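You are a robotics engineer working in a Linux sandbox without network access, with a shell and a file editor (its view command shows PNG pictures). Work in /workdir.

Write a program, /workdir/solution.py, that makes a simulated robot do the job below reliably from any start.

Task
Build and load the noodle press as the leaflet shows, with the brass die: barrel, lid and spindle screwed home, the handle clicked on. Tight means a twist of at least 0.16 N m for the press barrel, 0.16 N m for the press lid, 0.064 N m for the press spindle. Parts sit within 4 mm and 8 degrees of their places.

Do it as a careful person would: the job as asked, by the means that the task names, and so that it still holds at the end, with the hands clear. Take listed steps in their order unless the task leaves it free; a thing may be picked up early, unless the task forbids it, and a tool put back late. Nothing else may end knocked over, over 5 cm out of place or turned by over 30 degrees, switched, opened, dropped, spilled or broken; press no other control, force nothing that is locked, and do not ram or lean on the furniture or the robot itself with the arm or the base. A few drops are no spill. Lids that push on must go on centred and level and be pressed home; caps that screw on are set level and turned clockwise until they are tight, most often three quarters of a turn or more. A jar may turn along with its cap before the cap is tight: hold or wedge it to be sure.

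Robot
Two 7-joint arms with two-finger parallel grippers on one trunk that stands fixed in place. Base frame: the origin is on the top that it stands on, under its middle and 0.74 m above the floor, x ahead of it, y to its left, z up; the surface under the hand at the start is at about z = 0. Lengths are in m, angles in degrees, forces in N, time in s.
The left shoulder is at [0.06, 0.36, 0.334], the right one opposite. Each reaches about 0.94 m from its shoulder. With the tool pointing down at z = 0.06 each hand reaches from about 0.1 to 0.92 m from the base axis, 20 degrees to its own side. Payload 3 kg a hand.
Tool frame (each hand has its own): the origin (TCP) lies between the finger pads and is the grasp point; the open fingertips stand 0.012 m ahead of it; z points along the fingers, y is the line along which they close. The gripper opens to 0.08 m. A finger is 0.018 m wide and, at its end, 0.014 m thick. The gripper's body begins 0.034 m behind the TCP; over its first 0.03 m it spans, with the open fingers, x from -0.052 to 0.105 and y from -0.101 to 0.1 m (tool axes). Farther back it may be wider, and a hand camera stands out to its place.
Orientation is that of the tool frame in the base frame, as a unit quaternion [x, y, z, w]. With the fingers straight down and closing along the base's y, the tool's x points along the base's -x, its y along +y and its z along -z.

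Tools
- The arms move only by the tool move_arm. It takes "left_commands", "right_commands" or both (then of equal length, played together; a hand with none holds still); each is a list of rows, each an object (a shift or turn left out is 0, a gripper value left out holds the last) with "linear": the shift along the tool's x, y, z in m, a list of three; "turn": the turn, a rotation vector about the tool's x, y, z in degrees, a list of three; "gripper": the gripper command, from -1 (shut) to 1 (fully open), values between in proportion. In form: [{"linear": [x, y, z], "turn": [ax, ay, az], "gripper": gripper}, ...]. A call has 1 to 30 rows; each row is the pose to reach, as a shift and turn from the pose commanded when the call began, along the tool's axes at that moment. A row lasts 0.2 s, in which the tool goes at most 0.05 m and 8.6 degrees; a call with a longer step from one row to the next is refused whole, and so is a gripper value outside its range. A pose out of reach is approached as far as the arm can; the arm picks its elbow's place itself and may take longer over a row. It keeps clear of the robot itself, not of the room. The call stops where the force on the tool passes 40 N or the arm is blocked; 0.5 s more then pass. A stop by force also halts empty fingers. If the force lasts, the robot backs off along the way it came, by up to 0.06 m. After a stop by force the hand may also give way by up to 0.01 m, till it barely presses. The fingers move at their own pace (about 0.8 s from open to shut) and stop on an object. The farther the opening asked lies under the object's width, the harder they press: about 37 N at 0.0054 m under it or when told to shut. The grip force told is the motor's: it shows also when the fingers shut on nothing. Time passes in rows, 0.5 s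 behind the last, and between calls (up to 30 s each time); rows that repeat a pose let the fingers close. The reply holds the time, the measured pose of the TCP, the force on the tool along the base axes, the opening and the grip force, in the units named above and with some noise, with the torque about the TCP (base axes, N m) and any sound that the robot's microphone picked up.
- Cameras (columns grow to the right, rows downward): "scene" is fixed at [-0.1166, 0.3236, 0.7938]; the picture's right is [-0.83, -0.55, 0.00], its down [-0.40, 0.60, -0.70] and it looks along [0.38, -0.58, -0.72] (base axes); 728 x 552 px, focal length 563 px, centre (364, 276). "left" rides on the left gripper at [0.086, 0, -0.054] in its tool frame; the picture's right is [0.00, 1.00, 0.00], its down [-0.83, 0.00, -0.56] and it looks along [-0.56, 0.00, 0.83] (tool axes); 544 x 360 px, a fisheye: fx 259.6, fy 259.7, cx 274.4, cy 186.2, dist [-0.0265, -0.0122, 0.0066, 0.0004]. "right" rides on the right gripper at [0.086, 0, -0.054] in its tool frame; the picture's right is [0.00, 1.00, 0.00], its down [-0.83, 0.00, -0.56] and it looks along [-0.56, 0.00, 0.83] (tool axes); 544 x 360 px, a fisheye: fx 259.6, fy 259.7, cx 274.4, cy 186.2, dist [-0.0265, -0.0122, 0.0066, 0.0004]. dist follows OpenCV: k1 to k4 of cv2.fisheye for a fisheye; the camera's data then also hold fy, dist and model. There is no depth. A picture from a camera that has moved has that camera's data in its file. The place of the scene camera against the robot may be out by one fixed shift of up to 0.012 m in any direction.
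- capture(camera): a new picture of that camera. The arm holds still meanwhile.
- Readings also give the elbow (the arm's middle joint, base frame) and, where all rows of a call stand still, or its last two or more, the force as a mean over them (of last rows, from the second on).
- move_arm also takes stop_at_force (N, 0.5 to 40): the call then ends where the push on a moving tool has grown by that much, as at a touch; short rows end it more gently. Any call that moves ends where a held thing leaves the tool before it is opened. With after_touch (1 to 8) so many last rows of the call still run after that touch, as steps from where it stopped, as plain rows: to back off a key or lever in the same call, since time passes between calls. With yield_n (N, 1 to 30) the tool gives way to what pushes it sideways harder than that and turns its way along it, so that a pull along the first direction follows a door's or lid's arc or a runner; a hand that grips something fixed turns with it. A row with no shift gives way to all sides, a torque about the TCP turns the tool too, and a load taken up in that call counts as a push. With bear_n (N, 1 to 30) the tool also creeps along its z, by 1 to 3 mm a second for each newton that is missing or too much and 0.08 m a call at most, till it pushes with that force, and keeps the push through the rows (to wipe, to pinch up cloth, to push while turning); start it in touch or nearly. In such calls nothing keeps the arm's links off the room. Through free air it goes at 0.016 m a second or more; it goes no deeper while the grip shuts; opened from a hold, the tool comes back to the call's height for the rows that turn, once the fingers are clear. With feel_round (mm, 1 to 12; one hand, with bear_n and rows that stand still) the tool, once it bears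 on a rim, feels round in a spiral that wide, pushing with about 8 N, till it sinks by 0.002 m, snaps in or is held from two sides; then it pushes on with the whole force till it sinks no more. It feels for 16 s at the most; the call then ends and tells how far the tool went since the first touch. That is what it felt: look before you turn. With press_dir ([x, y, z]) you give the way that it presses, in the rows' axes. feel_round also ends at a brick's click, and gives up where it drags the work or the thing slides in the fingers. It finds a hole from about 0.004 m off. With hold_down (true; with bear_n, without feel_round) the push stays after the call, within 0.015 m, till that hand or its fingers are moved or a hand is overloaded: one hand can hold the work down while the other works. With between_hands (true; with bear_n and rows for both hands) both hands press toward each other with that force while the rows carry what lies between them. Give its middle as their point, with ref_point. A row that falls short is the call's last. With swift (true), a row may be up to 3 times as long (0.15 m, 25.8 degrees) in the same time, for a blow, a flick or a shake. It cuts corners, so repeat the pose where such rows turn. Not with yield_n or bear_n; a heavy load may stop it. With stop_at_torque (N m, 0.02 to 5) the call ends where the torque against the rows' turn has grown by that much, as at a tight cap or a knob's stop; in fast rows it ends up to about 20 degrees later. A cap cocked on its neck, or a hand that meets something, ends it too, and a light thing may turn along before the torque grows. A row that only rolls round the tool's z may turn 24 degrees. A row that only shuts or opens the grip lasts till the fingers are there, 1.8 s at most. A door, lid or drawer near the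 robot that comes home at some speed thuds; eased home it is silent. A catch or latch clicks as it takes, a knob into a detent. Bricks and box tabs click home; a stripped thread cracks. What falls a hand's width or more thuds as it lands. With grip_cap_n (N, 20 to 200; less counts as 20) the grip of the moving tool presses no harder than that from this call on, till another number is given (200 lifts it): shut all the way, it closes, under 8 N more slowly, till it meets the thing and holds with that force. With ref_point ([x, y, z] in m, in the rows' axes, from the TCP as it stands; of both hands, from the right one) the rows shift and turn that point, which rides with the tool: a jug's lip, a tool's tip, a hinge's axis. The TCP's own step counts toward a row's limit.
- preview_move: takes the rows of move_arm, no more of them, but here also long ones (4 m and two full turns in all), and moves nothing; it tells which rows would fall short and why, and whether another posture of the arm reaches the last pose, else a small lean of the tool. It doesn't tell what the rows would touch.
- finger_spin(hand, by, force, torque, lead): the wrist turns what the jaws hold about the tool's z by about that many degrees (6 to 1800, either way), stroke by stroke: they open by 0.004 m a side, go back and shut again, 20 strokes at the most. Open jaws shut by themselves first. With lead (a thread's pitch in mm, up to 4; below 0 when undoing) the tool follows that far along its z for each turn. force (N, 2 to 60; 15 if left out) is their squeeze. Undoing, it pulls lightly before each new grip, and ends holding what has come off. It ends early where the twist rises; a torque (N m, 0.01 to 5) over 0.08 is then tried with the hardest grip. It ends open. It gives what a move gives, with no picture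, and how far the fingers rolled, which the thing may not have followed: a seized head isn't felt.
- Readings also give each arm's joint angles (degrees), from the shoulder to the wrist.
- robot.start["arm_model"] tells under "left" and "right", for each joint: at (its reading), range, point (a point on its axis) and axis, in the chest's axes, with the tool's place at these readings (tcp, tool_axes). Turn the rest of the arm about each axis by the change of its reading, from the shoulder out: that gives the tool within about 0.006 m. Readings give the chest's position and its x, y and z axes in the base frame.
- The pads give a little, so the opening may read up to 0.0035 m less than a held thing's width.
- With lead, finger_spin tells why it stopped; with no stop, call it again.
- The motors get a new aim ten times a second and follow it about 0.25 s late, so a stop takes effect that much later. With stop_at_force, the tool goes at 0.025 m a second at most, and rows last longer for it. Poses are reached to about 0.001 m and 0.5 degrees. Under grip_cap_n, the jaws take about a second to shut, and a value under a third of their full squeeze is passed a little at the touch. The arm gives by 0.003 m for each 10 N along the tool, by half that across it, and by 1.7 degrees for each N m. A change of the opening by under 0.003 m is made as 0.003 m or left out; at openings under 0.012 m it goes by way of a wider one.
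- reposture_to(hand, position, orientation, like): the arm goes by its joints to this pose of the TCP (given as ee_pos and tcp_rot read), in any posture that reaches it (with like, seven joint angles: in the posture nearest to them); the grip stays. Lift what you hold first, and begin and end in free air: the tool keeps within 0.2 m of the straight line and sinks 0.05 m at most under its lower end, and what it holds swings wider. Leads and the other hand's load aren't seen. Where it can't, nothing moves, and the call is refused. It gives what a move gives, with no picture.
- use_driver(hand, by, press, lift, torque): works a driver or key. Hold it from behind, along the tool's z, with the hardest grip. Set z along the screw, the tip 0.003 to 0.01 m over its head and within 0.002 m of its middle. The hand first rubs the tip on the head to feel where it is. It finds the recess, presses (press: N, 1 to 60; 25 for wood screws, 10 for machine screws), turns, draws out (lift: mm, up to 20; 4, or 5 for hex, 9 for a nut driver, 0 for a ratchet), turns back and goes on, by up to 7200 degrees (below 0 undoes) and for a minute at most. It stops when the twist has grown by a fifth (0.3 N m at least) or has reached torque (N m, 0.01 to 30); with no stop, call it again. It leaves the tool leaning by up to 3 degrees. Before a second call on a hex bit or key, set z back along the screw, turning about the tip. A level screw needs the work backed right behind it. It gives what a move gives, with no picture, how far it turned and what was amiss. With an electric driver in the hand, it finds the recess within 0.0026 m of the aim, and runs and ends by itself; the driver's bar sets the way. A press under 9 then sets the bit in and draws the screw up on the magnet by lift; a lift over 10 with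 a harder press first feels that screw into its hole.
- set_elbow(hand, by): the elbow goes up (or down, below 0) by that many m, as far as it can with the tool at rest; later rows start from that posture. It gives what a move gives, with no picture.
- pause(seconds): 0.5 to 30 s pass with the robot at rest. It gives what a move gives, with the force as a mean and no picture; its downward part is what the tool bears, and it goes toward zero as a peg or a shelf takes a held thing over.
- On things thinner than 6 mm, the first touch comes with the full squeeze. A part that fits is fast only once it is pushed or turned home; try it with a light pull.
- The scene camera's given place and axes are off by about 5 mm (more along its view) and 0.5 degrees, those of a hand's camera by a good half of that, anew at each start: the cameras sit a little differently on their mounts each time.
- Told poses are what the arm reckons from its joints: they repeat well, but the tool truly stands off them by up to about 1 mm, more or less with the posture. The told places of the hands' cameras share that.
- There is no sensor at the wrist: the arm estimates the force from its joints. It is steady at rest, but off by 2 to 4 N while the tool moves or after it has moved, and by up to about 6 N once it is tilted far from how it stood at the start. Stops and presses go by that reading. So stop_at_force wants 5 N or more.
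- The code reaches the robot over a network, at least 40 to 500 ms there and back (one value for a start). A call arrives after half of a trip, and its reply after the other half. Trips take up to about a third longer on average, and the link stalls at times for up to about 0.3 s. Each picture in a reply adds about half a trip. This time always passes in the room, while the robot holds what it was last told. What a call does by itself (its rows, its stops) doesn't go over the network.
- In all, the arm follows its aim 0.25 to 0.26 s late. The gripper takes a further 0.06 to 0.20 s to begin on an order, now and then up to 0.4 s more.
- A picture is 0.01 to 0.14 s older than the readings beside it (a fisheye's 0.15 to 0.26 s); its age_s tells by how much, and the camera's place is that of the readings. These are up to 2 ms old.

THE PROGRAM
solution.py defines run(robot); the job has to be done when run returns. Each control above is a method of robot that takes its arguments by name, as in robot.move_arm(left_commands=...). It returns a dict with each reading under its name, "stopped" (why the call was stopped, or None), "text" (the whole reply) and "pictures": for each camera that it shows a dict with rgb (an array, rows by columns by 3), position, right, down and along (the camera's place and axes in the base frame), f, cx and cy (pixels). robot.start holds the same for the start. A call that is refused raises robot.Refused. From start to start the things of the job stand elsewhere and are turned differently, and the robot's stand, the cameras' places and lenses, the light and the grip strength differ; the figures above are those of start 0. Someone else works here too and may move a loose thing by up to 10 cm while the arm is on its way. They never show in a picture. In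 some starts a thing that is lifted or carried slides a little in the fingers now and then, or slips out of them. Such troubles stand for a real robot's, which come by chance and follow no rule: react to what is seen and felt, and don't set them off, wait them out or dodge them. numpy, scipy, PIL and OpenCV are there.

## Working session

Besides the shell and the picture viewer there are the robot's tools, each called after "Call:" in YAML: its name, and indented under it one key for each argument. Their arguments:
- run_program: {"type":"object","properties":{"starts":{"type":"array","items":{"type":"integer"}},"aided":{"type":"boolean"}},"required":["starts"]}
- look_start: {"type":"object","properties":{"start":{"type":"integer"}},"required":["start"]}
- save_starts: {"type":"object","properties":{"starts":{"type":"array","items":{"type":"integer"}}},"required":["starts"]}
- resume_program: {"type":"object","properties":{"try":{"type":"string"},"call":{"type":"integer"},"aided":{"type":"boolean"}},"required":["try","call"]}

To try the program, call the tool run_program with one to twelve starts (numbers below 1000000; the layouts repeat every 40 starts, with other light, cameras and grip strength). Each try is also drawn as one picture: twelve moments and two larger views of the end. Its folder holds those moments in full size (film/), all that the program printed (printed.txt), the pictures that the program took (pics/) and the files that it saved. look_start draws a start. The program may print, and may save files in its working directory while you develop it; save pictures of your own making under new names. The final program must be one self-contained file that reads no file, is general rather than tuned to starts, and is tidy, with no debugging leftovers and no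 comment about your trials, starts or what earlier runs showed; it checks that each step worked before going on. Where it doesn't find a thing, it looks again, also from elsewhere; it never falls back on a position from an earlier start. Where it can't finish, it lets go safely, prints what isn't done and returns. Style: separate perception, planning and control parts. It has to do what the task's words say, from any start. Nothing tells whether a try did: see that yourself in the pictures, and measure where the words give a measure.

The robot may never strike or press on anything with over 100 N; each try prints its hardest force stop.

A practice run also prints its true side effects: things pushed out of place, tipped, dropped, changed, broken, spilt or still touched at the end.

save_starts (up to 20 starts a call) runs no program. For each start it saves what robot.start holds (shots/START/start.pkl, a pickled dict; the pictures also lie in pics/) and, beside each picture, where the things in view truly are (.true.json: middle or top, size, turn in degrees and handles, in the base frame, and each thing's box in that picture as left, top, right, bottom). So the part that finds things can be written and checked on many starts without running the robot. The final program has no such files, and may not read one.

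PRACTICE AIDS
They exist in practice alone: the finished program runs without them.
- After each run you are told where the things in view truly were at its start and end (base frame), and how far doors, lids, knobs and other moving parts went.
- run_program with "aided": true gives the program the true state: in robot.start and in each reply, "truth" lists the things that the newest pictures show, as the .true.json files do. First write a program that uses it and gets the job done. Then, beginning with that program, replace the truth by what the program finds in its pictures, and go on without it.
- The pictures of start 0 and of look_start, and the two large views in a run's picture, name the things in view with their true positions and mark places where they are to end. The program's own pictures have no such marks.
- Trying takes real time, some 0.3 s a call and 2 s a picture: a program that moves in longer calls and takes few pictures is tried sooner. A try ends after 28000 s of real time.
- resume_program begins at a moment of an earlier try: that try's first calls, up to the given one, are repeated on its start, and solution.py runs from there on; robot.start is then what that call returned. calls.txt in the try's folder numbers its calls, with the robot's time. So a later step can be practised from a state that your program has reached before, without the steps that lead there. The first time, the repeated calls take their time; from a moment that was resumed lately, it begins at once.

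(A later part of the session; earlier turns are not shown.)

```bash
cd /workdir && cat src/c_plan.py
```

```text
# =============================================================================================
# Planning
# =============================================================================================

class Kinematics:
    """One arm's forward and inverse kinematics, for stacks of poses, from the robot's model."""

    def __init__(self, start, name):
        model, chest = start["arm_model"][name], np.array(start["chest position"])
        self.side = 1 if name == "left" else -1
        self.at, self.limits = np.array(model["at"]), np.array(model["range"])
        self.points = np.array(model["point"]) + chest
        self.axes = unit(np.array(model["axis"]))
        self.tool = frame(np.array(model["tcp"]) + chest,
                          Rotation.from_matrix(np.array(model["tool_axes"]).T).as_matrix())
        self.shoulder = self.points[0]
        across = self.shoulder * (1, -1, 1)
        self.other_shoulder = Cone(tuple(across - 0.148 * Y), tuple(across + 0.148 * Y), 0.08, 0.08)

    def chain(self, joints):
        """The tool's poses, and a point on and the direction of every joint's axis."""
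        pose = np.tile(np.eye(4), (len(joints), 1, 1))
        points, axes = [], []
        for angle, point, axis in zip((joints - self.at).T, self.points, self.axes):
            points.append(pose[:, :3, :3] @ point + pose[:, :3, 3])
            axes.append(pose[:, :3, :3] @ axis)
            step = np.tile(np.eye(4), (len(joints), 1, 1))
            step[:, :3, :3] = turn(angle[:, None] * axis, 1.0)
            step[:, :3, 3] = point - step[:, :3, :3] @ point
            pose = pose @ step
        return pose @ self.tool, np.stack(points, 1), np.stack(axes, 1)

    def tools(self, joints):
        return self.chain(np.asarray(joints))[0]

    def solve(self, targets):
        """Joint angles with the elbow up, and how far (degrees) they keep from their limits.

        The margin is below zero where a target is out of reach.
        """
        bearing = heading(targets[:, :3, 3] - self.shoulder)
        yaw = heading(np.cross(targets[:, :3, 1], UP))
        joints = np.tile([0.0, 10.0, 0.0, 125.0, 0.0, 45.0, 0.0], (len(targets), 1))
        joints[:, 0] = -self.side * bearing
        middle = self.limits[6].mean()
        joints[:, 6] = middle + wrap(self.side * (yaw - bearing) - middle)
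        for _ in range(22):
            tool, points, axes = self.chain(joints)
            twist = targets[:, :3, :3] @ np.swapaxes(tool[:, :3, :3], 1, 2)
            error = np.hstack([targets[:, :3, 3] - tool[:, :3, 3],
                               0.2 * Rotation.from_matrix(twist).as_rotvec()])
            levers = np.cross(axes, tool[:, None, :3, 3] - points)
            jacobian = np.concatenate([levers, 0.2 * axes], axis=2)
            drift = np.zeros_like(joints)
            drift[:, 2] = -0.5 * np.radians(joints[:, 2])
            gram = np.swapaxes(jacobian, 1, 2) @ jacobian + 1e-5 * np.eye(6)
            wanted = error - np.einsum("nji,nj->ni", jacobian, drift)
            step = drift + (jacobian @ np.linalg.solve(gram, wanted[..., None]))[..., 0]
            joints = np.clip(joints + np.clip(np.degrees(step), -20, 20), *self.limits.T)
        margin = np.minimum(joints - self.limits[:, 0], self.limits[:, 1] - joints)
        margin[:, 3] = np.minimum(3 * margin[:, 3], joints[:, 3] - 40)
        return joints, np.where(np.linalg.norm(error, axis=1) < 1e-3, margin.min(axis=1), -1.0)

    def posture(self, target):
        return self.solve(target[None])[0][0]

    def links(self, joints):
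        """Points along the upper arm, the forearm and the wrist."""
        tool, points, _ = self.chain(joints)
        wrist = tool[:, :3, 3] - 0.207 * tool[:, :3, 2]
        shoulder, elbow, forearm_end = points[:, 0], points[:, 3], points[:, 5]
        along = [shoulder + t * (elbow - shoulder) for t in (0, 0.33, 0.67, 1)]
        along += [elbow + t * (forearm_end - elbow) for t in (0.25, 0.5, 0.75, 1)]
        return np.stack(along + [wrist], 1)

    def passing_room(self, joints):
        """How wide of the other arm's shoulder the wrist passes on its way up from these postures."""
        wrist = self.links(joints)[:, -2:]
        wrist[..., 2] = self.shoulder[2]
        return self.other_shoulder.clearance(wrist).min(axis=1)


HAND_BODY = np.vstack([
    box_points((-0.018, 0.018), np.linspace(-0.1, 0.1, 15), (-0.034,)),
    box_points((-0.009, 0, 0.009), (-0.014, 0, 0.014), (-0.034,)),
    box_points((-0.023, 0.023), np.linspace(-0.102, 0.102, 9), (-0.06, -0.11)),
    box_points((0.0,), (-0.102, 0.102), (-0.034, -0.06, -0.085, -0.14)),
    box_points((-0.053, -0.035), (-0.018, 0, 0.018), (-0.043, -0.063, -0.083)),
    box_points((0.075,), (-0.017, 0, 0.017), (-0.058, -0.08)),
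    box_points((0.094,), (-0.017, 0, 0.017), (-0.047, -0.083)),
    box_points((0.109,), (-0.017, 0, 0.017), (-0.068,)),
    box_points((0.04, 0.058), (-0.008, 0.008), (-0.075,)),
    drum(0.046, -0.19, -0.11).surface(rings=3, around=10),
])
LINK_RADIUS = 0.065
CAMERA_PLACE, CAMERA_SIGHT = np.array([0.086, 0, -0.054]), np.array([-0.56, 0, 0.83])


def finger_points(opening):
    """Points on the outside of both fingers, in the tool's frame."""
    finger = np.vstack([box_points((-0.009, 0, 0.009), (0.0, 0.014), (FINGERTIP, 0.0)),
                        box_points((-0.011, 0.011), (0.021, 0.027), (-0.014, -0.024))])
    finger[:, 1] += opening / 2
    return np.vstack([finger, finger * (1, -1, 1)])


def hand_points(opening):
    return np.vstack([HAND_BODY, finger_points(opening)])


def clearance_from(cones, points):
    """For each group of points (the last but one axis), the room to the nearest cone."""
    room = np.full(points.shape[:-2], 0.2)
    low, high = points.reshape(-1, 3).min(axis=0), points.reshape(-1, 3).max(axis=0)
    for cone in cones:
        reach = max(cone.start_radius, cone.end_radius) + 0.1
        ends = np.array([cone.start, cone.end])
        if np.all(ends.max(axis=0) + reach > low) and np.all(ends.min(axis=0) - reach < high):
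            room = np.minimum(room, cone.clearance(points).min(axis=-1))
    return room


class Scene:
    """What is known of the table: the robot's own feet, the things of the job, and clutter."""

    def __init__(self, shoulders):
        self.fixed = [drum(0.052, 0, 0.045), Cone((0.012, 0, 0.04), (-0.15, 0, 0.9), 0.036, 0.036),
                      Cone((-0.1, 0, 0.095), (0.072, 0, 0.095), 0.034, 0.034)]
        for x, y, _ in shoulders:
            self.fixed += [drum(0.107, 0, 0.16, at=(x, y)), drum(0.08, 0.16, 0.42, at=(x, y))]
        self.things = {}
        self.press = ["stand"]
        self.clutter = None

    def on_axis(self, height, yaw=0.0):
        """An upright pose on the press's axis."""
        return frame((*self.things["stand"][:2, 3], height), turn(UP, yaw))

    def mount(self, name, pose):
        """Note that a part now sits on the press, as high and turned as in `pose`."""
        height = PARTS[name].home if name == "dough" else pose[2, 3]
        self.things[name] = self.on_axis(height, heading(pose[:3, 0]))
        self.press.append(name)

    def cones(self, names):
        return [cone for name in names if name in self.things
                for cone in cones_of(name, self.things[name])]

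    def clearance(self, points, without=()):
        """For each group of points, the room to the nearest obstacle other than the table."""
        cones = self.fixed + self.cones(name for name in self.things if name not in without)
        if self.clutter is None:
            unknown = points[..., 2] - Clutter.TALLEST
        else:
            unknown = self.clutter.clearance(points)
        return np.minimum(clearance_from(cones, points), unknown.min(axis=-1))


@dataclass(frozen=True)
class Part:
    """How a part is held and where it goes.  The last heights are those of its underside."""
    width: float        # between the fingers
    bare: float         # the length of its lower end that the fingers leave free
    middles: tuple      # where along its axis it may be taken when it lies on its side
    wobble: float       # the tilt from which it still settles upright on the table
    rim: float          # where it would catch on the rim of what takes it
    seat: float         # where the hand lets go of it
    home: float         # where it ends
    push: float         # the force with which it is set in
    pitch: float = 0.0  # of its thread, in millimetres
    torque: float = 0.0

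    @property
    def thread(self):
        """The turn that takes it from its seat home."""
        return 360 * 1000 * (self.seat - self.home) / self.pitch


PARTS = {
    "die": Part(0.044, 0.006, (0.007,), 35, 0.072, 0.067, 0.067, 10),
    "barrel": Part(0.051, 0.063, (0.074, 0.058, 0.042), 8, 0.081, 0.068, 0.062, 7, 3, 0.4),
    "dough": Part(0.040, 0.046, (0.042, 0.030), 4, 0.154, 0.110, 0.081, 6),
    "piston": Part(0.044, 0.011, (0.013,), 25, 0.154, 0.144, 0.141, 10),
    "lid": Part(0.058, 0.008, (0.015,), 25, 0.154, 0.149, 0.143, 7, 3, 0.4),
    "spindle": Part(0.020, 0.068, (0.079,), 0, 0.180, 0.179, 0.167, 6, 4, 0.2),
    "handle": Part(0.026, 0.004, (), 42, 0.267, 0.254, 0.253, 14),
}
HANDLE_YAW = 90.0
STARTING_TURN = 150


@dataclass
class Grasp:
    arm: object
    name: str
    tool: np.ndarray
    in_hand: np.ndarray
    opening: float
    cost: float
    view: View = None   # of the part in the fingers, before it was lifted

    @property
    def style(self):
        """What all grasps share that hold a part in the same way but for a turn about its axis."""
        axis, place = self.in_hand[:3, 2], self.in_hand[:3, 3]
        return (self.arm.name, self.name, *np.rint(20 * axis), *np.rint(500 * place))


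@dataclass
class Transfer:
    """One grasp and where it takes the part: onto the press, or to another pose on the table."""
    grasp: Grasp
    goal: np.ndarray
    to_press: bool


@dataclass
class Shove:
    """A shift of a part along the table, with the fingertips behind it or on its top."""
    arm: object
    tool: np.ndarray
    shift: np.ndarray
    on_top: bool


class Planner:
    """Chooses arms, grasps, viewpoints and routes that keep clear of everything in the scene."""

    LEAST_ROOM = 0.003
    LEAST_MARGIN = 4.0
    HOVER = 0.06
    SHOVE_OPENING = 0.018
    HEIGHTS = np.arange(0.03, 0.43, 0.01)
    OPEN = np.array([0.42, 0.2])   # a place where the left arm has room all round

    def __init__(self, scene, arms):
        self.scene, self.arms = scene, arms
        self.failures = []   # poses at which taking or shoving a part has not worked
        self.barred = {arm: [] for arm in arms}   # tool poses that an arm has found no way to

    def doubt(self, pose):
        return sum(2 * alike(pose, failure, 0.012, 20) for failure in self.failures)

    @staticmethod
    def burden(arm):
        """The points of the hand and of what it holds, and the name of that."""
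        points, grasp = hand_points(arm.gap), arm.grasp
        if grasp is None:
            return points, ()
        return np.vstack([points, apply(grasp.in_hand, surface_of(grasp.name))]), (grasp.name,)

    def room(self, arm, tools, joints, points, without=()):
        """At each pose: the room around these points of the hand and around the arm, and the
        height of the lowest of them."""
        points, links = apply(tools, points), arm.kinematics.links(joints)[:, 5:]
        hand, rest = (np.minimum(self.scene.clearance(each, without),
                                 clearance_from([arm.kinematics.other_shoulder], each))
                      for each in (points, links))
        return (np.minimum(hand, rest - LINK_RADIUS + 0.02),
                np.minimum(points[..., 2].min(axis=1), links[..., 2].min(axis=1) - LINK_RADIUS))

    def rate(self, arm, tools, points, without=(), hover=HOVER):
        """The cost of working at each pose and of coming down to it; infinite where unfit."""
        costs = np.full(len(tools), np.inf)
        placed = apply(tools, points)
        fit = np.flatnonzero((placed[..., 2].min(axis=1) > 0.0015)
                             & (self.scene.clearance(placed, without) > self.LEAST_ROOM))
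        if len(fit):
            stages = np.concatenate([tools[fit], shifted(tools[fit], hover * UP)])
            joints, margin = arm.kinematics.solve(stages)
            room, lowest = self.room(arm, stages, joints, points, without)
            margin, room, lowest = (values.reshape(2, -1).min(axis=0)
                                    for values in (margin, room, lowest))
            lean = np.arccos(np.clip(-tools[fit, 2, 2], -1, 1))
            elbow, wrist = joints[:len(fit), [3, 6]].T
            cost = (0.012 / np.clip(room, 1e-4, 0.03) + 12 / np.clip(margin, 0.01, 30)
                    + np.abs(wrist + 45) / 500 + np.maximum(elbow - 145, 0) / 50 + lean * (1 + lean))
            cost += np.clip(3 - arm.kinematics.passing_room(joints[:len(fit)]) / 0.03, 0, 1.5)
            good = (room > self.LEAST_ROOM) & (margin > self.LEAST_MARGIN) & (lowest > 0.0015)
            costs[fit[good]] = cost[good]
        for pose in self.barred[arm]:
            costs += 3 * ((np.linalg.norm(tools[:, :3, 3] - pose[:3, 3], axis=1) < 0.08)
                          & (np.sum(tools[:, :3, :3] * pose[:3, :3], axis=(1, 2)) > 2.8))
        return costs

    def viewpoint(self, arm, target, reach, yaw, lean=0.0, spread=180):
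        """The fit pose nearest to this yaw and lean whose camera sees `target` from `reach` away."""
        choices = np.array([(swing, tip) for swing in range(-spread, spread + 1, 15)
                            for tip in (0, -15, 15, -30, 30)])
        tools = np.array([frame(target, hand_axes(yaw + swing, lean + tip))
                          @ frame(-CAMERA_PLACE - reach * CAMERA_SIGHT) for swing, tip in choices])
        costs = self.rate(arm, tools, hand_points(arm.gap), hover=0.01)
        costs += np.abs(choices) @ (1 / 60, 1 / 12)
        return tools[np.argmin(costs)] if np.isfinite(costs.min()) else None

    def grasp_poses(self, name, pose, step):
        """Tool poses that take a part, at every `step` degrees of the hand's yaw and lean."""
        part, axis = PARTS[name], pose[:3, 2]
        leans = np.arange(-60, 61, step)
        if name == "handle" and axis[2] < 0.7:
            return [frame(apply(pose, (along, 0, 0.0125)),
                          turn(pose[:3, 0], roll) @ hand_axes(heading(pose[:3, 0]) + flip, lean))
                    for along in (0.03, -0.03) for flip in (0, 180) for roll in (0, 10, -10)
                    for lean in (0, 20, -20)]
        if abs(axis[2]) < 0.7:
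            return [frame(apply(pose, along * UP), hand_axes(heading(axis) + flip, lean))
                    for along in part.middles for flip in (0, 180) for lean in leans]
        yaws = {"handle": (0, 180), "spindle": range(0, 360, 60)}.get(name, np.arange(0, 360, step))
        poses = []
        for lean in leans[np.abs(leans) <= 45]:
            dip = apply(frame(axes=hand_axes(0, lean)), finger_points(0))[:, 2].min()
            along = part.bare - dip if axis[2] > 0 else min(0.014, KINDS[name].height / 2)
            poses += [frame(apply(pose, along * UP), hand_axes(heading(pose[:3, 0]) + yaw, lean))
                      for yaw in yaws]
        return poses

    def grasps(self, name, pose, step=15, spares=(0.018, 0.010)):
        """The fit grasps on a part at `pose`: the best of each style, the best first."""
        found = []
        for spare in spares:
            opening = min(PARTS[name].width + spare, 0.08)
            tools = np.array(self.grasp_poses(name, pose, step))
            lowest = apply(tools, finger_points(opening))[..., 2].min(axis=1)
            tools[:, 2, 3] += np.maximum(0.0025 - lowest, 0)
            tools = tools[clearance_from(cones_of(name, pose), apply(tools, HAND_BODY)) > 0.001]
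            doubts = [self.doubt(tool) for tool in tools]
            for arm in self.arms:
                costs = self.rate(arm, tools, hand_points(opening), (name,)) + 0.012 / spare + doubts
                found += [Grasp(arm, name, tool, np.linalg.inv(tool) @ pose, opening, cost)
                          for tool, cost in zip(tools, costs) if np.isfinite(cost)]
        styles = {}
        for grasp in sorted(found, key=lambda grasp: grasp.cost):
            styles.setdefault(grasp.style, grasp)
        return list(styles.values())

    def seat(self, grasp):
        """The best pose on the press for a part that is held this way, and its cost."""
        name, part, yaws = grasp.name, PARTS[grasp.name], np.arange(0, 360, 15)
        poses = np.array([self.scene.on_axis(part.seat, yaw) for yaw in yaws])
        tools = poses @ np.linalg.inv(grasp.in_hand)
        costs = self.rate(grasp.arm, tools, hand_points(part.width + 0.012), [*self.scene.press, name],
                          hover=part.rim - part.seat + 0.03)
        press = self.scene.cones(self.scene.press)
        costs[clearance_from(press, apply(tools, finger_points(part.width))) < 0.0002] = np.inf
        costs[clearance_from(press, apply(tools, HAND_BODY)) < 0.005] = np.inf
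        if name == "spindle":
            costs = np.max([np.roll(costs, ahead) for ahead in range(STARTING_TURN // 15 + 2)], 0)
        if name == "handle":
            costs += np.abs(wrap(yaws - HANDLE_YAW, 180)) / 30
        return poses[np.argmin(costs)], costs.min()

    def from_above(self, name, arms):
        """An arm and an upright tool pose for it that takes a part where it sits on the press."""
        pose = self.scene.things[name]
        height = max(pose[2, 3], PARTS[name].rim - 0.04) + PARTS[name].bare + FINGERTIP
        yaws = heading(pose[:3, 0]) + np.arange(0, 360, 180 if name == "handle" else 15)
        choices = []
        for rank, arm in enumerate(arms):
            tools = np.array([frame(self.scene.on_axis(height)[:3, 3], hand_axes(yaw)) for yaw in yaws])
            costs = self.rate(arm, tools, hand_points(0.08), self.scene.press, hover=0.05)
            costs += 0.5 * rank + np.array([angle_between(tool, arm.aim) for tool in tools]) / 1000
            choices.append((costs.min(), rank, arm, tools[np.argmin(costs)]))
        cost, _, arm, tool = min(choices)
        if not np.isfinite(cost):
            raise Trouble(f"neither hand gets at the {name} on the press")
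        return arm, tool

    def straight_to_press(self, grasps):
        """The best transfer with one of these grasps that ends on the press, or None."""
        best, least = None, np.inf
        for grasp in grasps:
            if grasp.cost + 0.8 < least:
                goal, cost = self.seat(grasp)
                if grasp.cost + cost < least:
                    best, least = Transfer(grasp, goal, True), grasp.cost + cost
        return best

    def spots(self, name, near, count=8):
        """Places on the bare table with much room around them, the best first."""
        places = box_points(np.arange(0.16, 0.56, 0.02), np.arange(-0.5, 0.51, 0.02), (0.008,))
        places = places[self.scene.clutter.bare(places)]
        room = self.scene.clearance(places[:, None], (name,))
        merit = np.where(room > 0.045, np.minimum(room, 0.13), -np.inf)
        merit -= 0.04 * np.linalg.norm(places - near, axis=1)
        chosen = []
        while len(chosen) < count and np.isfinite(merit.max()):
            chosen.append(places[np.argmax(merit)])
            merit[np.linalg.norm(places - chosen[-1], axis=1) < 0.09] = -np.inf
        return chosen

    def attitudes(self, grasp):
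        """Ways to tip the held part and let go, each as: how many quarter turns from upright it
        then rests, its axes when let go, its axes at rest, and a cost."""
        name, pose = grasp.name, grasp.tool @ grasp.in_hand
        pivot = pose[:3, 0] if name == "handle" else grasp.tool[:3, 1]
        now = np.degrees(np.arctan2(np.cross(UP, pose[:3, 2]) @ pivot, pose[2, 2]))
        for rest in KINDS[name].rests:
            wobble = PARTS[name].wobble if rest == 0 or name == "handle" else 6
            for angle in {wrap(rest), wrap(-rest)}:
                swing = wrap(angle - now)
                if abs(swing) < 100 and rest < abs(now) + 20:
                    for short in np.unique(np.linspace(0, wobble * (abs(swing) > 45), 4)):
                        yield (round(rest / 90), turn(pivot, swing - np.sign(swing) * short)
                               @ pose[:3, :3], turn(pivot, swing) @ pose[:3, :3], short / 15)

    def lay_downs(self, grasp, spots):
        """Fit ways to set the held part on these spots, each as: its quarter turns from upright,
        a cost, its pose when let go, and its pose at rest."""
        name, yaws, ways = grasp.name, range(0, 360, 30), []
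        points = np.vstack([hand_points(grasp.opening), apply(grasp.in_hand, surface_of(name))])
        for quarters, held, settled, penalty in self.attitudes(grasp):
            poses = np.array([on_table(name, turn(UP, yaw) @ held, spot)
                              for spot in spots for yaw in yaws])
            tools = poses @ np.linalg.inv(grasp.in_hand)
            drop = max(0.003 - apply(tools[0], hand_points(grasp.opening))[:, 2].min(), 0)
            if drop > 0.0006 * PARTS[name].wobble:
                continue
            costs = self.rate(grasp.arm, shifted(tools, (drop + 0.002) * UP), points, (name,))
            for index, row in enumerate(costs.reshape(len(spots), -1)):
                pose = shifted(poses[index * len(yaws) + np.argmin(row)], drop * UP)
                rest = on_table(name, pose[:3, :3] @ held.T @ settled, spots[index])
                ways.append((quarters, row.min() + penalty + 100 * drop + 0.1 * index, pose, rest))
        return sorted((way for way in ways if np.isfinite(way[1])), key=lambda way: way[:2])

    def sweeps(self, name, shifts, without=()):
        """Which of these shifts a part can make from where it is without running into anything."""
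        skin = apply(self.scene.things[name], surface_of(name))
        stages = np.linspace(0 * shifts, shifts, 9)[:, :, None]
        room = self.scene.clearance(skin + stages, (name, *without))
        return np.all(room > np.minimum(room[0] - 0.003, 0.002), axis=0)

    def transfer(self, name):
        """The next move that brings a part on toward the press, or None if it can't be taken."""
        pose = self.scene.things[name]
        if pose[2, 3] < 0.05 and not self.sweeps(name, 0.1 * UP[None], ("block", "saucer"))[0]:
            return None
        spots = self.spots(name, pose[:3, 3])
        for options in ({}, {"step": 5, "spares": (0.007,)}):
            grasps = self.grasps(name, pose, **options)
            direct = self.straight_to_press(grasps)
            if direct:
                return direct
            ways = [(quarters, grasp.cost + cost, Transfer(grasp, goal, False), rest)
                    for grasp in grasps[:16]
                    for quarters, cost, goal, rest in self.lay_downs(grasp, spots)[:6]]
            for quarters, _, transfer, rest in sorted(ways, key=lambda way: way[:2])[:12]:
                if 0 < quarters < round(tilt_of(pose) / 90) or self.straight_to_press(
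                        self.grasps(name, rest, spares=(0.018,))):
                    return transfer
        return None

    def shoves(self, name, shift):
        """Yields each arm's best way to give a part this shift, with its cost."""
        pose, way = self.scene.things[name], unit(shift)
        skin, points = apply(pose, surface_of(name)), hand_points(self.SHOVE_OPENING)
        top = np.append(middle_of(name, pose)[:2], skin[:, 2].max())
        swings, leans = box_points(range(0, 360, 30), (0, 20, -20, 35, -35, 50, -50), (0,))[:, :2].T
        above = np.array([frame(top, hand_axes(heading(way) + swing, lean)) @ frame(-FINGERTIP * UP)
                          for swing, lean in zip(swings, leans)])
        fingers = apply(above, finger_points(self.SHOVE_OPENING))
        above[:, 2, 3] += top[2] - fingers[..., 2].min(axis=1)
        backward = (skin @ way).min() - (fingers @ way).max(axis=1) - 0.006
        behind = shifted(above, np.outer(backward, way) - 0.6 * top[2] * UP)
        askew = 0.7 * (swings % 180 > 0) + 0.8 * (swings % 90 > 0)
        in_the_way = clearance_from(cones_of(name, pose), apply(behind, points)) < 0.003
        rolls = 45 < tilt_of(pose) < 135 and abs(way @ pose[:3, 2]) < 0.95
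        tools = np.concatenate([behind, above])
        doubts = np.concatenate([np.where(in_the_way, np.inf, askew), askew + (9 if rolls else 2)])
        for arm in self.arms:
            costs = doubts + sum(self.rate(arm, shifted(tools, share * shift), points, (name,))
                                 for share in (0, 0.5, 1)) / 1.5
            best = np.argmin(costs)
            yield costs[best], Shove(arm, tools[best], shift, best >= len(behind))

    def shove(self, name):
        """How to get a hemmed-in part into the open, in a way that has not been tried here."""
        pose = self.scene.things[name]
        lengthwise = heading(pose[:3, 2 if tilt_of(pose) > 45 else 0])
        shifts = np.array([reach * level(lengthwise + swing)
                           for swing in range(0, 360, 30) for reach in (0.035, 0.065, 0.1)])
        shifts = shifts[self.sweeps(name, shifts)]
        attempts = [frame(pose[:3, 3], turn(UP, heading(shift))) for shift in shifts]
        outlooks = []
        for shift, attempt in zip(shifts, attempts):
            after = shifted(pose, shift)
            room = self.scene.clearance(apply(after, surface_of(name)), (name,))
            grasps = self.grasps(name, after, spares=(0.018,))
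            outlooks.append((grasps[0].cost if grasps else 10) - 30 * min(room, 0.05)
                            + 2 * self.doubt(attempt))
        best, least = None, np.inf
        for index in np.argsort(outlooks):
            if outlooks[index] + 2 < least:
                for cost, shove in self.shoves(name, shifts[index]):
                    if outlooks[index] + cost < least:
                        best, least = (shove, attempts[index]), outlooks[index] + cost
        if best is None:
            raise Trouble(f"the {name} can't be taken where it lies")
        self.failures.append(best[1])
        return best[0]

    def ascent(self, arm, pose, slants):
        """The postures on a straight way up from a pose, at each of HEIGHTS or as high as the arm
        gets.  The way slants out toward the open, by the first of `slants` that gets it up."""
        rises = np.maximum(self.HEIGHTS - pose[2, 3], 0)[:, None]
        outward = unit(np.append(self.OPEN * (1, arm.side) - pose[:2, 3], 0))
        best, highest = None, -np.inf
        for slant in slants:
            tools = shifted(np.tile(pose, (len(rises), 1, 1)), rises * (UP + slant * outward))
            joints, margin = arm.kinematics.solve(tools)
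            room, _ = self.room(arm, tools, joints, *self.burden(arm))
            free = np.cumprod((margin > 1) & (room > min(room[0] - 0.001, self.LEAST_ROOM))).sum()
            if free and tools[free - 1, 2, 3] > highest + 0.03:
                best, highest = joints[np.minimum(np.arange(len(joints)), free - 1)], tools[free - 1, 2, 3]
            if highest > 0.24:
                break
        return best

    def route(self, arm, goal, slants):
        """Up, across and down to `goal`, as low as is safe: the postures that begin and end the
        way across, or None if there is no free way."""
        firsts, lasts = self.ascent(arm, arm.aim, slants), self.ascent(arm, goal, slants)
        if lasts is None:
            return None
        if firsts is None or np.abs(firsts[0] - arm.joints)[[4, 6]].max() > 150:
            firsts = [arm.joints] * len(lasts)
        best, most = None, -np.inf
        for first, last in zip(firsts[::3], lasts[::3]):
            joints = np.linspace(first, last, 24)
            room = np.minimum(*self.room(arm, arm.kinematics.tools(joints), joints, *self.burden(arm)))
            wanted = min(0.03, room[0] - 0.002, room[-1] - 0.002)
            score = min(room.min() - wanted, 0) + min(room.min() - 0.02, 0)
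            if score > most + 1e-4 and room.min() > min(room[0] - 0.001, self.LEAST_ROOM):
                best, most = (first, last), score
            if score == 0:
                break
        return best

    def staging(self, arm, pose):
        """A pose high up in the open, if possible near this one and turned like it."""
        places = np.linspace((*pose[:2, 3], 0.4), (*self.OPEN * (1, arm.side), 0.4), 5)
        tools = np.array([frame(place, axes) for axes in (pose[:3, :3], hand_axes(0)) for place in places])
        costs = self.rate(arm, tools, *self.burden(arm), hover=0.0)
        return tools[np.argmin(costs + np.arange(len(tools)) / 5)]
```

```bash
cd /workdir && cat src/d_control.py
```

```text
# =============================================================================================
# Control
# =============================================================================================

class Link:
    """The robot, with its latest readings."""

    def __init__(self, robot):
        self.robot = robot
        self.readings = dict(robot.start)

    def call(self, tool, **arguments):
        try:
            reply = getattr(self.robot, tool)(**arguments)
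        except self.robot.Refused as refusal:
            raise Trouble(f"{tool} was refused: {refusal}") from None
        if "left_ee_pos" in reply:
            self.readings = reply
        return reply


def eased(steps):
    """Fractions of a way that takes `steps` full steps, with shorter ones at both ends."""
    count = int(np.ceil(steps)) + 2
    speeds = np.minimum(1.0, (np.minimum(np.arange(count), np.arange(count)[::-1]) + 1) / 3)
    return np.cumsum(speeds) / speeds.sum()


def straight_path(start, goal, step=0.04, turn_step=7.5):
    swing = Rotation.from_matrix(start[:3, :3].T @ goal[:3, :3]).as_rotvec(degrees=True)
    steps = max(distance(start, goal) / step, np.linalg.norm(swing) / turn_step)
    return [frame((1 - t) * start[:3, 3] + t * goal[:3, 3], start[:3, :3] @ turn(swing, t))
            for t in eased(steps)]


class Arm:
    """One arm with its hand and camera.  Keeps track of the pose that it was last told to hold."""

    ROWS_PER_CALL = 30
    PARKED = np.array([0.0, -30.0, -90.0, 110.0, -30.0, 70.0, -45.0])

    def __init__(self, link, name):
        self.link, self.name = link, name
        self.kinematics = Kinematics(link.robot.start, name)
        self.side = self.kinematics.side
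        self.eye = Eye()
        self.grasp = None
        self.aim = self.pose
        self.parked = False

    def reading(self, key):
        return self.link.readings[f"{self.name}_{key}"]

    @property
    def pose(self):
        return frame(self.reading("ee_pos"), Rotation.from_quat(self.reading("tcp_rot")).as_matrix())

    @property
    def joints(self):
        return np.array(self.reading("joint angles"))

    @property
    def gap(self):
        return self.reading("finger_gap")

    def holds(self):
        """Whether the fingers press on something; a light squeeze may not show in every reading."""
        for _ in range(3):
            if self.gap > 0.008 and self.reading("finger_force") > 0.5:
                return True
            self.link.call("pause", seconds=0.5)
        return False

    def check_hold(self):
        if self.grasp and not self.holds():
            raise Trouble(f"the {self.grasp.name} slipped out of the fingers")

    def rows(self, poses):
        steps = np.linalg.inv(self.aim) @ np.asarray(poses)
        turns = Rotation.from_matrix(steps[:, :3, :3]).as_rotvec(degrees=True)
        for before, rotation in zip(turns, turns[1:]):
            if np.linalg.norm(rotation - before) > 180:   # carry on past half a turn
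                rotation -= 360 * unit(rotation)
        return [{"linear": step[:3, 3].tolist(), "turn": rotation.tolist()}
                for step, rotation in zip(steps, turns)]

    def send(self, rows, **options):
        return self.link.call("move_arm", **{f"{self.name}_commands": rows}, **options)

    def reaches(self, poses):
        """Whether the robot itself expects to get along these poses."""
        picks = np.unique(np.linspace(0, len(poses) - 1, self.ROWS_PER_CALL).round().astype(int))
        rows = self.rows(np.asarray(poses)[picks])
        return "fall short" not in self.link.call(
            "preview_move", **{f"{self.name}_commands": rows})["text"]

    def follow(self, poses, **options):
        """Go along the poses, one a row.  Returns why the arm stopped early, or None."""
        while len(poses):
            batch, poses = poses[:self.ROWS_PER_CALL], poses[self.ROWS_PER_CALL:]
            reply = self.send(self.rows(batch), **options)
            stopped, self.aim = reply["stopped"], np.array(batch[-1])
            if "out of reach" in reply["text"] and not alike(self.aim, self.pose, 0.003, 2):
                stopped = stopped or "the arm fell short"
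            if stopped:
                self.aim = self.pose
            self.check_hold()
            if stopped and "left the tool" in stopped:
                nearest = np.argmin([distance(pose, self.aim) + angle_between(pose, self.aim) / 200
                                     for pose in batch])
                poses = [*batch[nearest:], *poses]
            elif stopped:
                return stopped
        return None

    def glide(self, poses):
        """Go along the poses through free air, and come to rest."""
        stopped = self.follow([*poses, poses[-1]])
        if stopped:
            raise Trouble(f"the {self.name} arm did not get through: {stopped}")

    def move(self, goal, step=0.04):
        self.glide(straight_path(self.aim, goal, step))

    def move_exactly(self, goal):
        for _ in range(3):
            self.move(goal, 0.02)
            if alike(goal, self.pose, 0.0007, 0.7):
                return
            self.aim = self.pose

    def rise(self, height):
        self.move(shifted(self.aim, height * UP), 0.02)

    def back_off(self, height):
        """Rise by up to this height.  Returns whether the arm got there."""
        return not self.follow(straight_path(self.aim, shifted(self.aim, height * UP), 0.02))

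    def feel(self, height, force, step=0.001):
        """Go up or down to this height, unless the force grows first.  Returns whether it did."""
        start, way = self.aim, height - self.aim[2, 3]
        shares = np.linspace(0, 1, int(abs(way) / step) + 2)[1:]
        stopped = self.follow([shifted(start, share * way * UP) for share in (*shares, 1)],
                              stop_at_force=force)
        if stopped and "row's line" in stopped:
            self.aim = shifted(start, (self.pose[2, 3] - start[2, 3]) * UP)
        return bool(stopped)

    def descend(self, goal):
        """Come straight down to a pose from just above, with the fingers open."""
        self.move_exactly(shifted(goal, 0.045 * UP))
        if self.feel(goal[2, 3], 12, step=0.005):
            raise Trouble(f"the {self.name} hand met something on its way down")
        self.move_exactly(goal)

    def reposture(self, joints):
        goal = self.kinematics.tools([joints])[0]
        self.link.call("reposture_to", hand=self.name, position=goal[:3, 3].tolist(),
                       orientation=Rotation.from_matrix(goal[:3, :3]).as_quat().tolist(),
                       like=joints.tolist())
        self.aim = self.pose
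        self.check_hold()

    def swing(self, first, last):
        """The tool's poses as the arm swings from one posture to another, gently at both ends."""
        tools = self.kinematics.tools(np.linspace(first, last, 12))
        steps = 11 * max(max(distance(a, b) / 0.045, angle_between(a, b) / 7.5)
                         for a, b in zip(tools, tools[1:]))
        return self.kinematics.tools(first + np.append(0, eased(steps))[:, None] * (last - first))

    def open_to(self, opening):
        self.grasp = None
        self.send([{"gripper": float(np.clip(opening / 0.04 - 1, -1, 1))}])

    def grip(self, width):
        self.open_to(0.0)
        return self.holds() and abs(self.gap - width) < 0.0045

    def grip_softly(self, width):
        """Take hold of something that dents.

        Jaws that touch a thing close a little farther than asked, which is hold enough.  So they
        are asked for ever so slightly less each time, until that happens.
        """
        for opening in np.arange(width - 0.001, width - 0.006, -0.00025):
            self.open_to(width + 0.006)
            self.open_to(opening)
            if 0.001 < opening - self.gap < 0.0028:
                self.open_to(self.gap)
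                if self.holds():
                    return True
        return False

    def orbit(self, point, degrees, force):
        """Turn clockwise about the vertical through a point, pushing down all the while."""
        down = -self.aim[2, :3]
        rows = [{"turn": (angle * down).tolist()} for angle in np.linspace(0, degrees, 30)[1:]]
        self.send(rows, ref_point=apply(np.linalg.inv(self.aim), point).tolist(),
                  bear_n=force, press_dir=down.tolist())
        self.aim = self.pose
        self.check_hold()

    def feel_round(self, force):
        """Push down, and feel round in a spiral for the place where the tool sinks."""
        self.send([{}], bear_n=force, feel_round=4, press_dir=(-self.aim[2, :3]).tolist())
        self.aim = self.pose
        self.check_hold()

    def wipe(self, shift, force):
        """Shift the tool sideways, pushing down all the while."""
        rows = self.rows([shifted(self.aim, share * shift) for share in eased(20)])
        self.send(rows, bear_n=force, press_dir=(-self.aim[2, :3]).tolist())
        self.aim = self.pose

    def spin(self, degrees, pitch, torque):
        """Screw what is between the fingers, and raise the elbow, which sags with every stroke.
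        Returns whether it went tight."""
        self.grasp = None
        reply = self.link.call("finger_spin", hand=self.name, by=round(degrees), force=20,
                               lead=pitch, torque=torque)
        self.link.call("set_elbow", hand=self.name, by=0.2)
        self.aim = self.pose
        return "torque asked for" in (reply["stopped"] or "")

    def view(self):
        picture = self.link.call("capture", camera=self.name)["pictures"][self.name]
        return View(picture, self.eye, self.pose, self.gap)


class Mover:
    """Takes one hand at a time along planned routes, with the other arm folded out of the way."""

    SAFE_HEIGHT = 0.34
    SLANTS = (0.0, 0.6, 1.5)

    def __init__(self, planner, arms):
        self.planner, self.arms = planner, arms

    @property
    def ready_first(self):
        """The arms, the one that is already out first."""
        return sorted(self.arms, key=lambda arm: arm.parked)

    @staticmethod
    def home(arm):
        return frame((0.42, 0.44 * arm.side, 0.36), hand_axes(0))

    def travel(self, arm, goal):
        for other in self.arms:
            if other is not arm:
                self.park(other)
        if arm.parked:
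            arm.reposture(arm.kinematics.posture(self.home(arm)))
            arm.parked = False
        self.drive(arm, goal)

    def drive(self, arm, goal):
        """Go to a pose; where there is no direct way, by a change of posture high in the open."""
        if self.cross(arm, goal):
            return
        if not self.cross(arm, self.planner.staging(arm, arm.aim)):
            self.climb(arm)
        arm.reposture(arm.kinematics.posture(self.planner.staging(arm, goal)))
        if not self.cross(arm, goal):
            self.planner.barred[arm].append(goal)
            raise Trouble(f"there is no free way for the {arm.name} arm")

    def ways(self, arm, goal):
        """Yields free ways to a pose, the most direct first."""
        if alike(arm.aim, goal, 0.015, 10):
            yield straight_path(arm.aim, goal)
        for first in range(len(self.SLANTS)):
            postures = self.planner.route(arm, goal, self.SLANTS[first:])
            if postures is not None:
                across = arm.swing(*postures)
                yield [*straight_path(arm.aim, across[0]), *across[1:], *straight_path(across[-1], goal)]

    def cross(self, arm, goal):
        """Go to a pose if there is a free way that the arm can follow.  Returns whether there is."""
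        for way in self.ways(arm, goal):
            if arm.reaches(way):
                arm.glide(way)
                return True
        return False

    def climb(self, arm):
        """Feel a way up from a tight spot: straight, along the fingers, or slanting toward home."""
        for way in [UP, UP, -arm.aim[:3, 2], unit((self.home(arm) - arm.aim)[:3, 3])] * 2:
            if arm.aim[2, 3] < self.SAFE_HEIGHT:
                arm.follow(straight_path(arm.aim, shifted(arm.aim, 0.1 * way), 0.02), stop_at_force=15)
        if arm.aim[2, 3] < self.SAFE_HEIGHT - 0.1:
            raise Trouble(f"the {arm.name} arm does not get clear")

    def park(self, arm):
        if not arm.parked:
            self.drive(arm, self.home(arm))
            arm.reposture(arm.PARKED)
            arm.parked = True
```

```bash
cd /workdir && ls; ls dev; cat dev/rig.py dev/show.py dev/tr.sh dev/sum.sh dev/x_drop.py dev/trace.py; W=170 dev/tr.sh 047:45 150 175 | head -40
```

```text
dev
pics
runs
shots
solution.py
src
src_041
src_047
start0
trace.txt
v
base0.py
c1.py
c2.py
c3.py
c4.py
collect1.py
ed.py
env.py
fit0.py
kin.py
lay.py
lib.py
logs.py
mk.sh
p1.py
p2.py
p3.py
p4.py
p5.py
p6.py
q1.py
q10.py
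q11.py
q12.py
q13.py
q14.py
q15.py
q16.py
q17.py
q2.py
q3.py
q4.py
q5.py
q6.py
q7.py
q8.py
q9.py
r1.py
r10.py
r2.py
r3.py
r4.py
r5.py
r6.py
r7.py
r8.py
r9.py
reg.py
rig.py
s1.py
s2.py
s3.py
s4.py
show.py
sum.sh
t1.py
t2.py
t3.py
t4.py
t5.py
tr.sh
trace.py
vt.py
x_drop.py
x_probe.py
"""rig(run): scene + planner rebuilt from a logged run (survey views for the clutter, things from log entry i)"""
from env import *
class FA:
    def __init__(s,st,n):
        s.name=n; s.kinematics=Kinematics(st,n); s.side=s.kinematics.side; s.gap=.08; s.parked=False; s.grasp=None
        s.aim=frame((0.42,0.44*s.side,0.36),hand_axes(0)); s.joints=s.kinematics.solve(s.aim[None])[0][0]
def rig(r,i=None):
    r='runs/'+r.replace(':','_start'); k=int(r.split('start')[1]); cache='/tmp/rig_%s.pkl'%r.split('/')[1]
    st=pickle.load(open('shots/%d/start.pkl'%(k%20),'rb')); arms=[FA(st,n) for n in('left','right')]; sc=Scene([a.kinematics.shoulder for a in arms])
    if not os.path.exists(cache):
        L=readlog(r); n=next(j for j,e in enumerate(L) if not e['tag'].startswith('sweep')); vs=[]
        for e in L[:n]:
            eye=Eye(); eye.wood=[x for x in L[n:] if x['arm']==e['arm']][0]['wood']; vs.append(View(e['pic'],eye,e['tool'],e['gap']))
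        sc.things=dict(L[n]['things']); cl=Clutter(Chart(vs),sc.fixed+sc.cones(KINDS))
        cl.chart=cl.known=None; pickle.dump((cl.__dict__,[(e['tag'],e['things'],e['mounted']) for e in L]),open(cache,'wb'))
    d,S=pickle.load(open(cache,'rb')); sc.clutter=Clutter.__new__(Clutter); sc.clutter.__dict__=d
    if i is None: i=next(j for j,e in enumerate(S) if e[0].startswith('confirm'))
    sc.things={k:v.copy() for k,v in S[i][1].items()}; sc.press=list(S[i][2])
    return sc,Planner(sc,arms)
def plot(sc,c,half=.22,n=440,extra=(),mark=None):
    a=(np.arange(n)/n*2-1)*half; P=np.stack([c[0]-a[:,None]+0*a,c[1]-a[None]+0*a[:,None],0*a[:,None]+0*a],-1)
    h=ndimage.map_coordinates(sc.clutter.heights,np.moveaxis(((P-sc.clutter.corner)/Clutter.CELL)[...,:2],-1,0),order=0)
    im=np.zeros((n,n,3),np.uint8)+30; im[h>0]=np.c_[np.clip(90+h[h>0]*1500,0,255),0*h[h>0]+60,0*h[h>0]+60]
    f=lambda p:np.rint(np.stack([(c[1]-p[...,1])/half+1,(c[0]-p[...,0])/half+1],-1)*n/2).astype(np.int32)
    for name,cones in [('',sc.fixed)]+[(k,sc.cones([k])) for k in sc.things]:
        for cone in cones: cv2.polylines(im,[cv2.convexHull(f(cone.surface(2,24)))],True,(255,255,0) if name==mark else (200,200,200),1)
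    for pts in extra:
        for p in f(pts): cv2.circle(im,tuple(p.tolist()),1,(0,255,0),-1)
    return im
"""show.py run idx,idx,.. [cols] [scale] [crop]  : logged pictures"""
from env import *
def lview(e):
    eye=Eye(); eye.mount=e['mount']; eye.wood=e['wood']; v=View(e['pic'],eye,e['tool'],e['gap']); v.rgb=e['pic']['rgb']; v.tag=e['tag']; return v
def rdir(x): return x if os.path.isdir(x) else glob.glob('runs/'+x.replace(':','_start'))[0]
if __name__=='__main__':
    L=readlog(rdir(sys.argv[1])); f=float(sys.argv[4]) if len(sys.argv)>4 else 1; ims=[]
    for i in map(int,sys.argv[2].split(',')):
        im=L[i]['pic']['rgb'].copy()
        if len(sys.argv)>5: x0,x1,y0,y1=map(int,sys.argv[5].split(',')); im=im[y0:y1,x0:x1]
        im=cv2.resize(im,None,fx=f,fy=f,interpolation=cv2.INTER_CUBIC); cv2.putText(im,'%d %s'%(i,L[i]['tag']),(4,14),0,0.5,(0,255,0)); ims.append(im)
    save('v/a.png',grid(ims,int(sys.argv[3]) if len(sys.argv)>3 else 3))
#!/bin/sh
# tr.sh 030:1 [from] [to]
cut -c1-${W:-170} /workdir/runs/$(echo $1 | sed 's/:/_start/')/trace.txt | grep -v reposture | awk -v a=${2:-0} -v b=${3:-99999} '$1>=a && $1<=b'
#!/bin/sh
# sum.sh 041 : troubles and oddities of all starts of a run
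for d in /workdir/runs/$1_start*; do echo "== $(basename $d) $(tail -1 $d/trace.txt | cut -c1-7)"; cut -c1-${W:-150} $d/trace.txt | awk '
/FIT/{if(n>1)print "   ("name": "n" set-in tries)"; name=$3; n=0}
/ feel .* part z/{if(name!="spindle")n++}
/ orbit /{n++}
/TROUBLE|CLIMB|RECOVER|NONE| shove |no cross|REFUSED|table \[|False err|thud|crack|left the tool/{print}
/ slide /{if($4<0.15 || $8>2.5)print}
END{if(n>1)print "   ("name": "n" set-in tries)"}'; done


# dev only: let each part fall once, tilted, over a free place
_rng=np.random.default_rng(); _dropped=set(); _carry=Handler.carry
_WHICH=set(PARTS)
def _carry2(self,arm,goal):
    n=arm.grasp.name
    if n in _WHICH and n not in _dropped:
        _dropped.add(n); pl=self.planner; pts,_=pl.burden(arm)
        want=_rng.choice([45,70,90]) if n!='barrel' else _rng.choice([0,20]); h=_rng.uniform(.05,.12)
        best=None
        for spot in pl.spots(n,np.array([.38,.1*arm.side,0]),4):
            tools=np.array([frame(spot+(h+.03)*UP,hand_axes(y,l)) for y in range(0,360,30) for l in range(-90,91,15)])
            tilt=np.array([tilt_of(t@arm.grasp.in_hand) for t in tools])
            c=pl.rate(arm,tools,pts,(n,))*.2+np.abs(tilt-want)/10
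            if best is None or c.min()<best[0]: best=(c.min(),tools[np.argmin(c)])
        self.mover.travel(arm,best[1]); _t('DROP',n,'tilt %.0f'%tilt_of(best[1]@arm.grasp.in_hand),_r(best[1][:3,3]))
        g=arm.grasp; arm.open_to(.08); arm.grasp=g; arm.check_hold()
    return _carry(self,arm,goal)
Handler.carry=_carry2


# ---- development trace (not part of the final program) ----
import pickle, time, functools, traceback
_NAMES={'brass vermicelli die':'die','rice dough roll':'dough','press piston':'piston','press barrel':'barrel','press lid':'lid','press spindle':'spindle','press handle':'handle','dough saucer':'saucer','spindle block':'block'}
_LOG=[]; _TRUE={}; _OUT=open('trace.txt','w'); _J={}
def _t(*a):
    print('%6.1f'%(_J['job'].link.readings['time_s'] if 'job' in _J else 0),*a,file=_OUT,flush=True)
def _r(v,k=1000,n=1): return np.round(np.asarray(v,float)*k,n).tolist()
def _err(name,pose):
    t=_TRUE.get(name)
    if t is None: return '(not in view)'
    return 'err %s tilt %.0f/%s'%(_r(middle_of(name,pose)-t['centre']),tilt_of(pose),t['tilt'])+(' yaw %.0f/%s'%(heading(pose[:3,0]),t['yaw']) if name in('handle','spindle') else '')
_call=Link.call
def _call2(self,tool,**kw):
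    q0=self.readings.get(kw.get('hand','')+'_joint angles'); t0=self.readings['time_s']
    try: r=_call(self,tool,**kw)
    except Trouble as e:
        _t('   REFUSED',str(e)[:150],_r(q0 or [],1,0),_r(kw.get('like',[]),1,0),_r(kw.get('position',[]),1,2)); raise
    if tool=='capture':
        _TRUE.clear()
        for t in r.get('truth') or []:
            if t['name'] in _NAMES: _TRUE[_NAMES[t['name']]]=t
        a=next(a for a in _J['job'].arms if a.name==kw['camera']); p=dict(r['pictures'][a.name]); rgb=p.pop('rgb')
        st=[f.name for f in traceback.extract_stack() if f.name in('sweep','calibrate','search','search_press','confirm','close_on','seating','at_home')]
        _LOG.append(dict(tag=(st[-1] if st else '?')+' '+_J.get('name',''),arm=a.name,pic=p,png=cv2.imencode('.png',rgb)[1],truth=r.get('truth'),tool=a.pose,gap=a.gap,joints=a.joints,
                         mount=a.eye.mount.copy(),wood=a.eye.wood.copy(),things={k:v.copy() for k,v in _J['job'].scene.things.items()},mounted=list(_J['job'].scene.press),in_hand=a.grasp and a.grasp.in_hand.copy(),t=self.readings['time_s']))
    elif (r.get('stopped') and 'as was asked' not in r['stopped']) or r.get('heard') or tool=='finger_spin':
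        _t('  ',tool,(r.get('stopped') or '')[:(200 if 'feel_round' in kw else 75)],r.get('heard') or '',r.get('fingers rolled',''))
    elif tool=='set_elbow': _t('   elbow',_r(q0,1,0),'->',_r(r[kw['hand']+'_joint angles'],1,0))
    elif tool=='reposture_to': _t('   reposture',kw['hand'],_r(kw['position'],1,2),'from',_r(q0,1,0),'to',_r(kw['like'],1,0),'got',_r(r[kw['hand']+'_joint angles'],1,0),'%.1fs'%(r['time_s']-t0)) if abs(kw['position'][1])<.9 and abs(q0[2]+90)+abs(q0[1]+30)>3 else None
    elif tool=='preview_move' and 'fall short' in r['text']: _t('   preview',r['text'][:330].replace('\n',' '))
    return r
Link.call=_call2
def _wrap(cls,fn,before=None,after=None):
    f=getattr(cls,fn)
    def g(self,*a,**k):
        if before: before(self,*a,**k)
        t0=time.process_time(); r=f(self,*a,**k); _J['cpu']=time.process_time()-t0
        if after: after(self,r,*a,**k)
        return r
    setattr(cls,fn,g)
_wrap(Job,'fit',lambda s,n:(_J.update(name=n),_t('FIT',n)))
_wrap(Job,'recover',lambda s,n:_t('RECOVER',n,_r(min(s.arms,key=lambda a:a.parked).pose[:3,3],1,3)))
_wrap(Lookout,'accept',None,lambda s,r,n,x:_t(' see',len(_LOG)-1,n,'%.2f'%x.score,r,_err(n,x.pose)) if _J.get('name')==n or not r else None)
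_wrap(Lookout,'calibrate',None,lambda s,r:_t(' press',_r(s.scene.things['stand'][:3,3]),*[_r(a.eye.mount[:3,3]) for a in s.mover.arms]))
_wrap(Planner,'transfer',None,lambda s,r,n:_t(' plan',n,'NONE') if r is None else _t(' plan',n,r.grasp.arm.name,'press' if r.to_press else 'table %s tilt %.0f'%(_r(r.goal[:3,3],1,3),tilt_of(r.goal)),'lean %.0f->%.0f'%(180-tilt_of(r.grasp.tool),180-tilt_of(r.goal@np.linalg.inv(r.grasp.in_hand))),'open %.3f cost %.1f cpu %.1f'%(r.grasp.opening,r.grasp.cost,_J['cpu'])))
def _fit(tag):
    def f(s,r,n,pose,v):
        v=v[0] if isinstance(v,list) else v
        d=np.linalg.inv(v.tool)
        _t(' '+tag,len(_LOG)-1,'%.2f/%.2f'%(r.support,r.fill),'moved',_r((d@r.pose-d@pose)[:3,3]),'%.1f deg'%angle_between(pose,r.pose),_err(n,r.pose),'gap %.4f'%v.gap,'(before %s)'%_err(n,pose) if tag=='hanging' else '')
    return f
for _n in('gripped','hanging','on_press'): _wrap(Finder,_n,None,_fit(_n))
_wrap(Finder,'slide',None,lambda s,r,n,h,a,b:_t(' slide',len(_LOG)-1,'%.2f'%r.support,_r((r.pose-h)[:3,3]),'%.1f deg'%angle_between(r.pose,h),_err(n,b.tool@r.pose),'(before %s)'%_err(n,b.tool@h)))
_wrap(Finder,'loaded',None,lambda s,r,v:_t(' loaded',r))
_wrap(Planner,'shove',None,lambda s,r,n:_t(' shove',n,r.arm.name,'top' if r.on_top else 'push',_r(r.tool[:3,3]),_r(r.shift),'lean %.0f swing %.0f cpu %.1f'%(180-tilt_of(r.tool),heading(np.cross(r.tool[:3,1],UP))-heading(r.shift),_J['cpu'])))
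_wrap(Arm,'feel_round',lambda s,f:_J.update(p0=s.pose[:3,3]),lambda s,r,*a:_t('  round',_r(s.pose[:3,3]-_J['p0']),_r(s.pose[:3,3]),'part z %.4f'%(s.pose@s.grasp.in_hand)[2,3] if s.grasp else '',_r(s.reading('force'),1)))
_wrap(Mover,'cross',None,lambda s,r,a,g:None if r else _t('  no cross',a.name,_r(a.aim[:3,3],1,2),_r(a.joints,1,0),'->',_r(g[:3,3],1,2),_r(a.kinematics.posture(g),1,0)))
_wrap(Mover,'climb',lambda s,a:_t('  CLIMB',a.name,_r(a.aim[:3,3],1,2)))
_wrap(Arm,'wipe',None,lambda s,r,*a:_t('  wipe',_r(s.pose[:3,3]),_r(s.reading('force'),1)))
_wrap(Arm,'feel',None,lambda s,r,h,f,**k:_t('  feel',r,'to %.4f at'%h,_r(s.pose[:3,3]),'part z %.4f'%(s.pose@s.grasp.in_hand)[2,3] if s.grasp else '',_r(s.reading('force'),1)) if r or f!=12 else None)
_wrap(Arm,'grip_softly',None,lambda s,r,w:_t('  soft',s.gap,s.reading('finger_force')))
_wrap(Arm,'grip',None,lambda s,r,w:_t('  grip',r,s.gap,s.reading('finger_force'),_r(s.pose[:3,3]),_r(s.reading('force'),1)) if not r else None)
_wrap(Arm,'orbit',None,lambda s,r,*a:_t('  orbit',_r((s.pose@s.grasp.in_hand)[:3,3]),_r(s.reading('force'),1)))
_wrap(Arm,'spin',None,lambda s,r,*a:_t('  spin',s.name,r,_r(s.pose[:3,3])))
_Tr=Trouble.__init__
Trouble.__init__=lambda s,m:(_Tr(s,m),_t('TROUBLE',m[:140]))[0]
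def run(robot):
    _J['job']=Job(robot)
    try: _J['job'].run()
    finally:
        _t('END'); pickle.dump(_LOG,open('log.pkl','wb'))
 150.6  gripped 19 0.42/1.00 moved [1.6, 0.0, 0.0] 0.0 deg err [0.1, 0.1, 0.0] tilt 0/0 gap 0.0430 
 163.3    move_arm stopped in row 14 (left hand): the arm was blocked (hand on something outsi  
 163.3 TROUBLE the left arm did not get through: stopped in row 14 (left hand): the arm was blocked (hand on something outside); the commanded pose is now 
 163.3 RECOVER die [0.54, 0.261, 0.178]
 166.8    move_arm stopped in row 7 (left hand): the arm was blocked; the commanded pose is no  
 166.8 TROUBLE the left arm did not get through: stopped in row 7 (left hand): the arm was blocked; the commanded pose is now the measured one
 166.8 RECOVER die [0.539, 0.254, 0.267]
 167.7    move_arm stopped in row 2 (left hand): the arm was blocked (hand on something outsid  
 169.7    move_arm stopped in row 6 (left hand): the arm was blocked (hand on something outsid  
 169.7 TROUBLE the left arm did not get through: stopped in row 6 (left hand): the arm was blocked (hand on something outside); the commanded pose is now t
 169.7 RECOVER die [0.536, 0.244, 0.262]
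```

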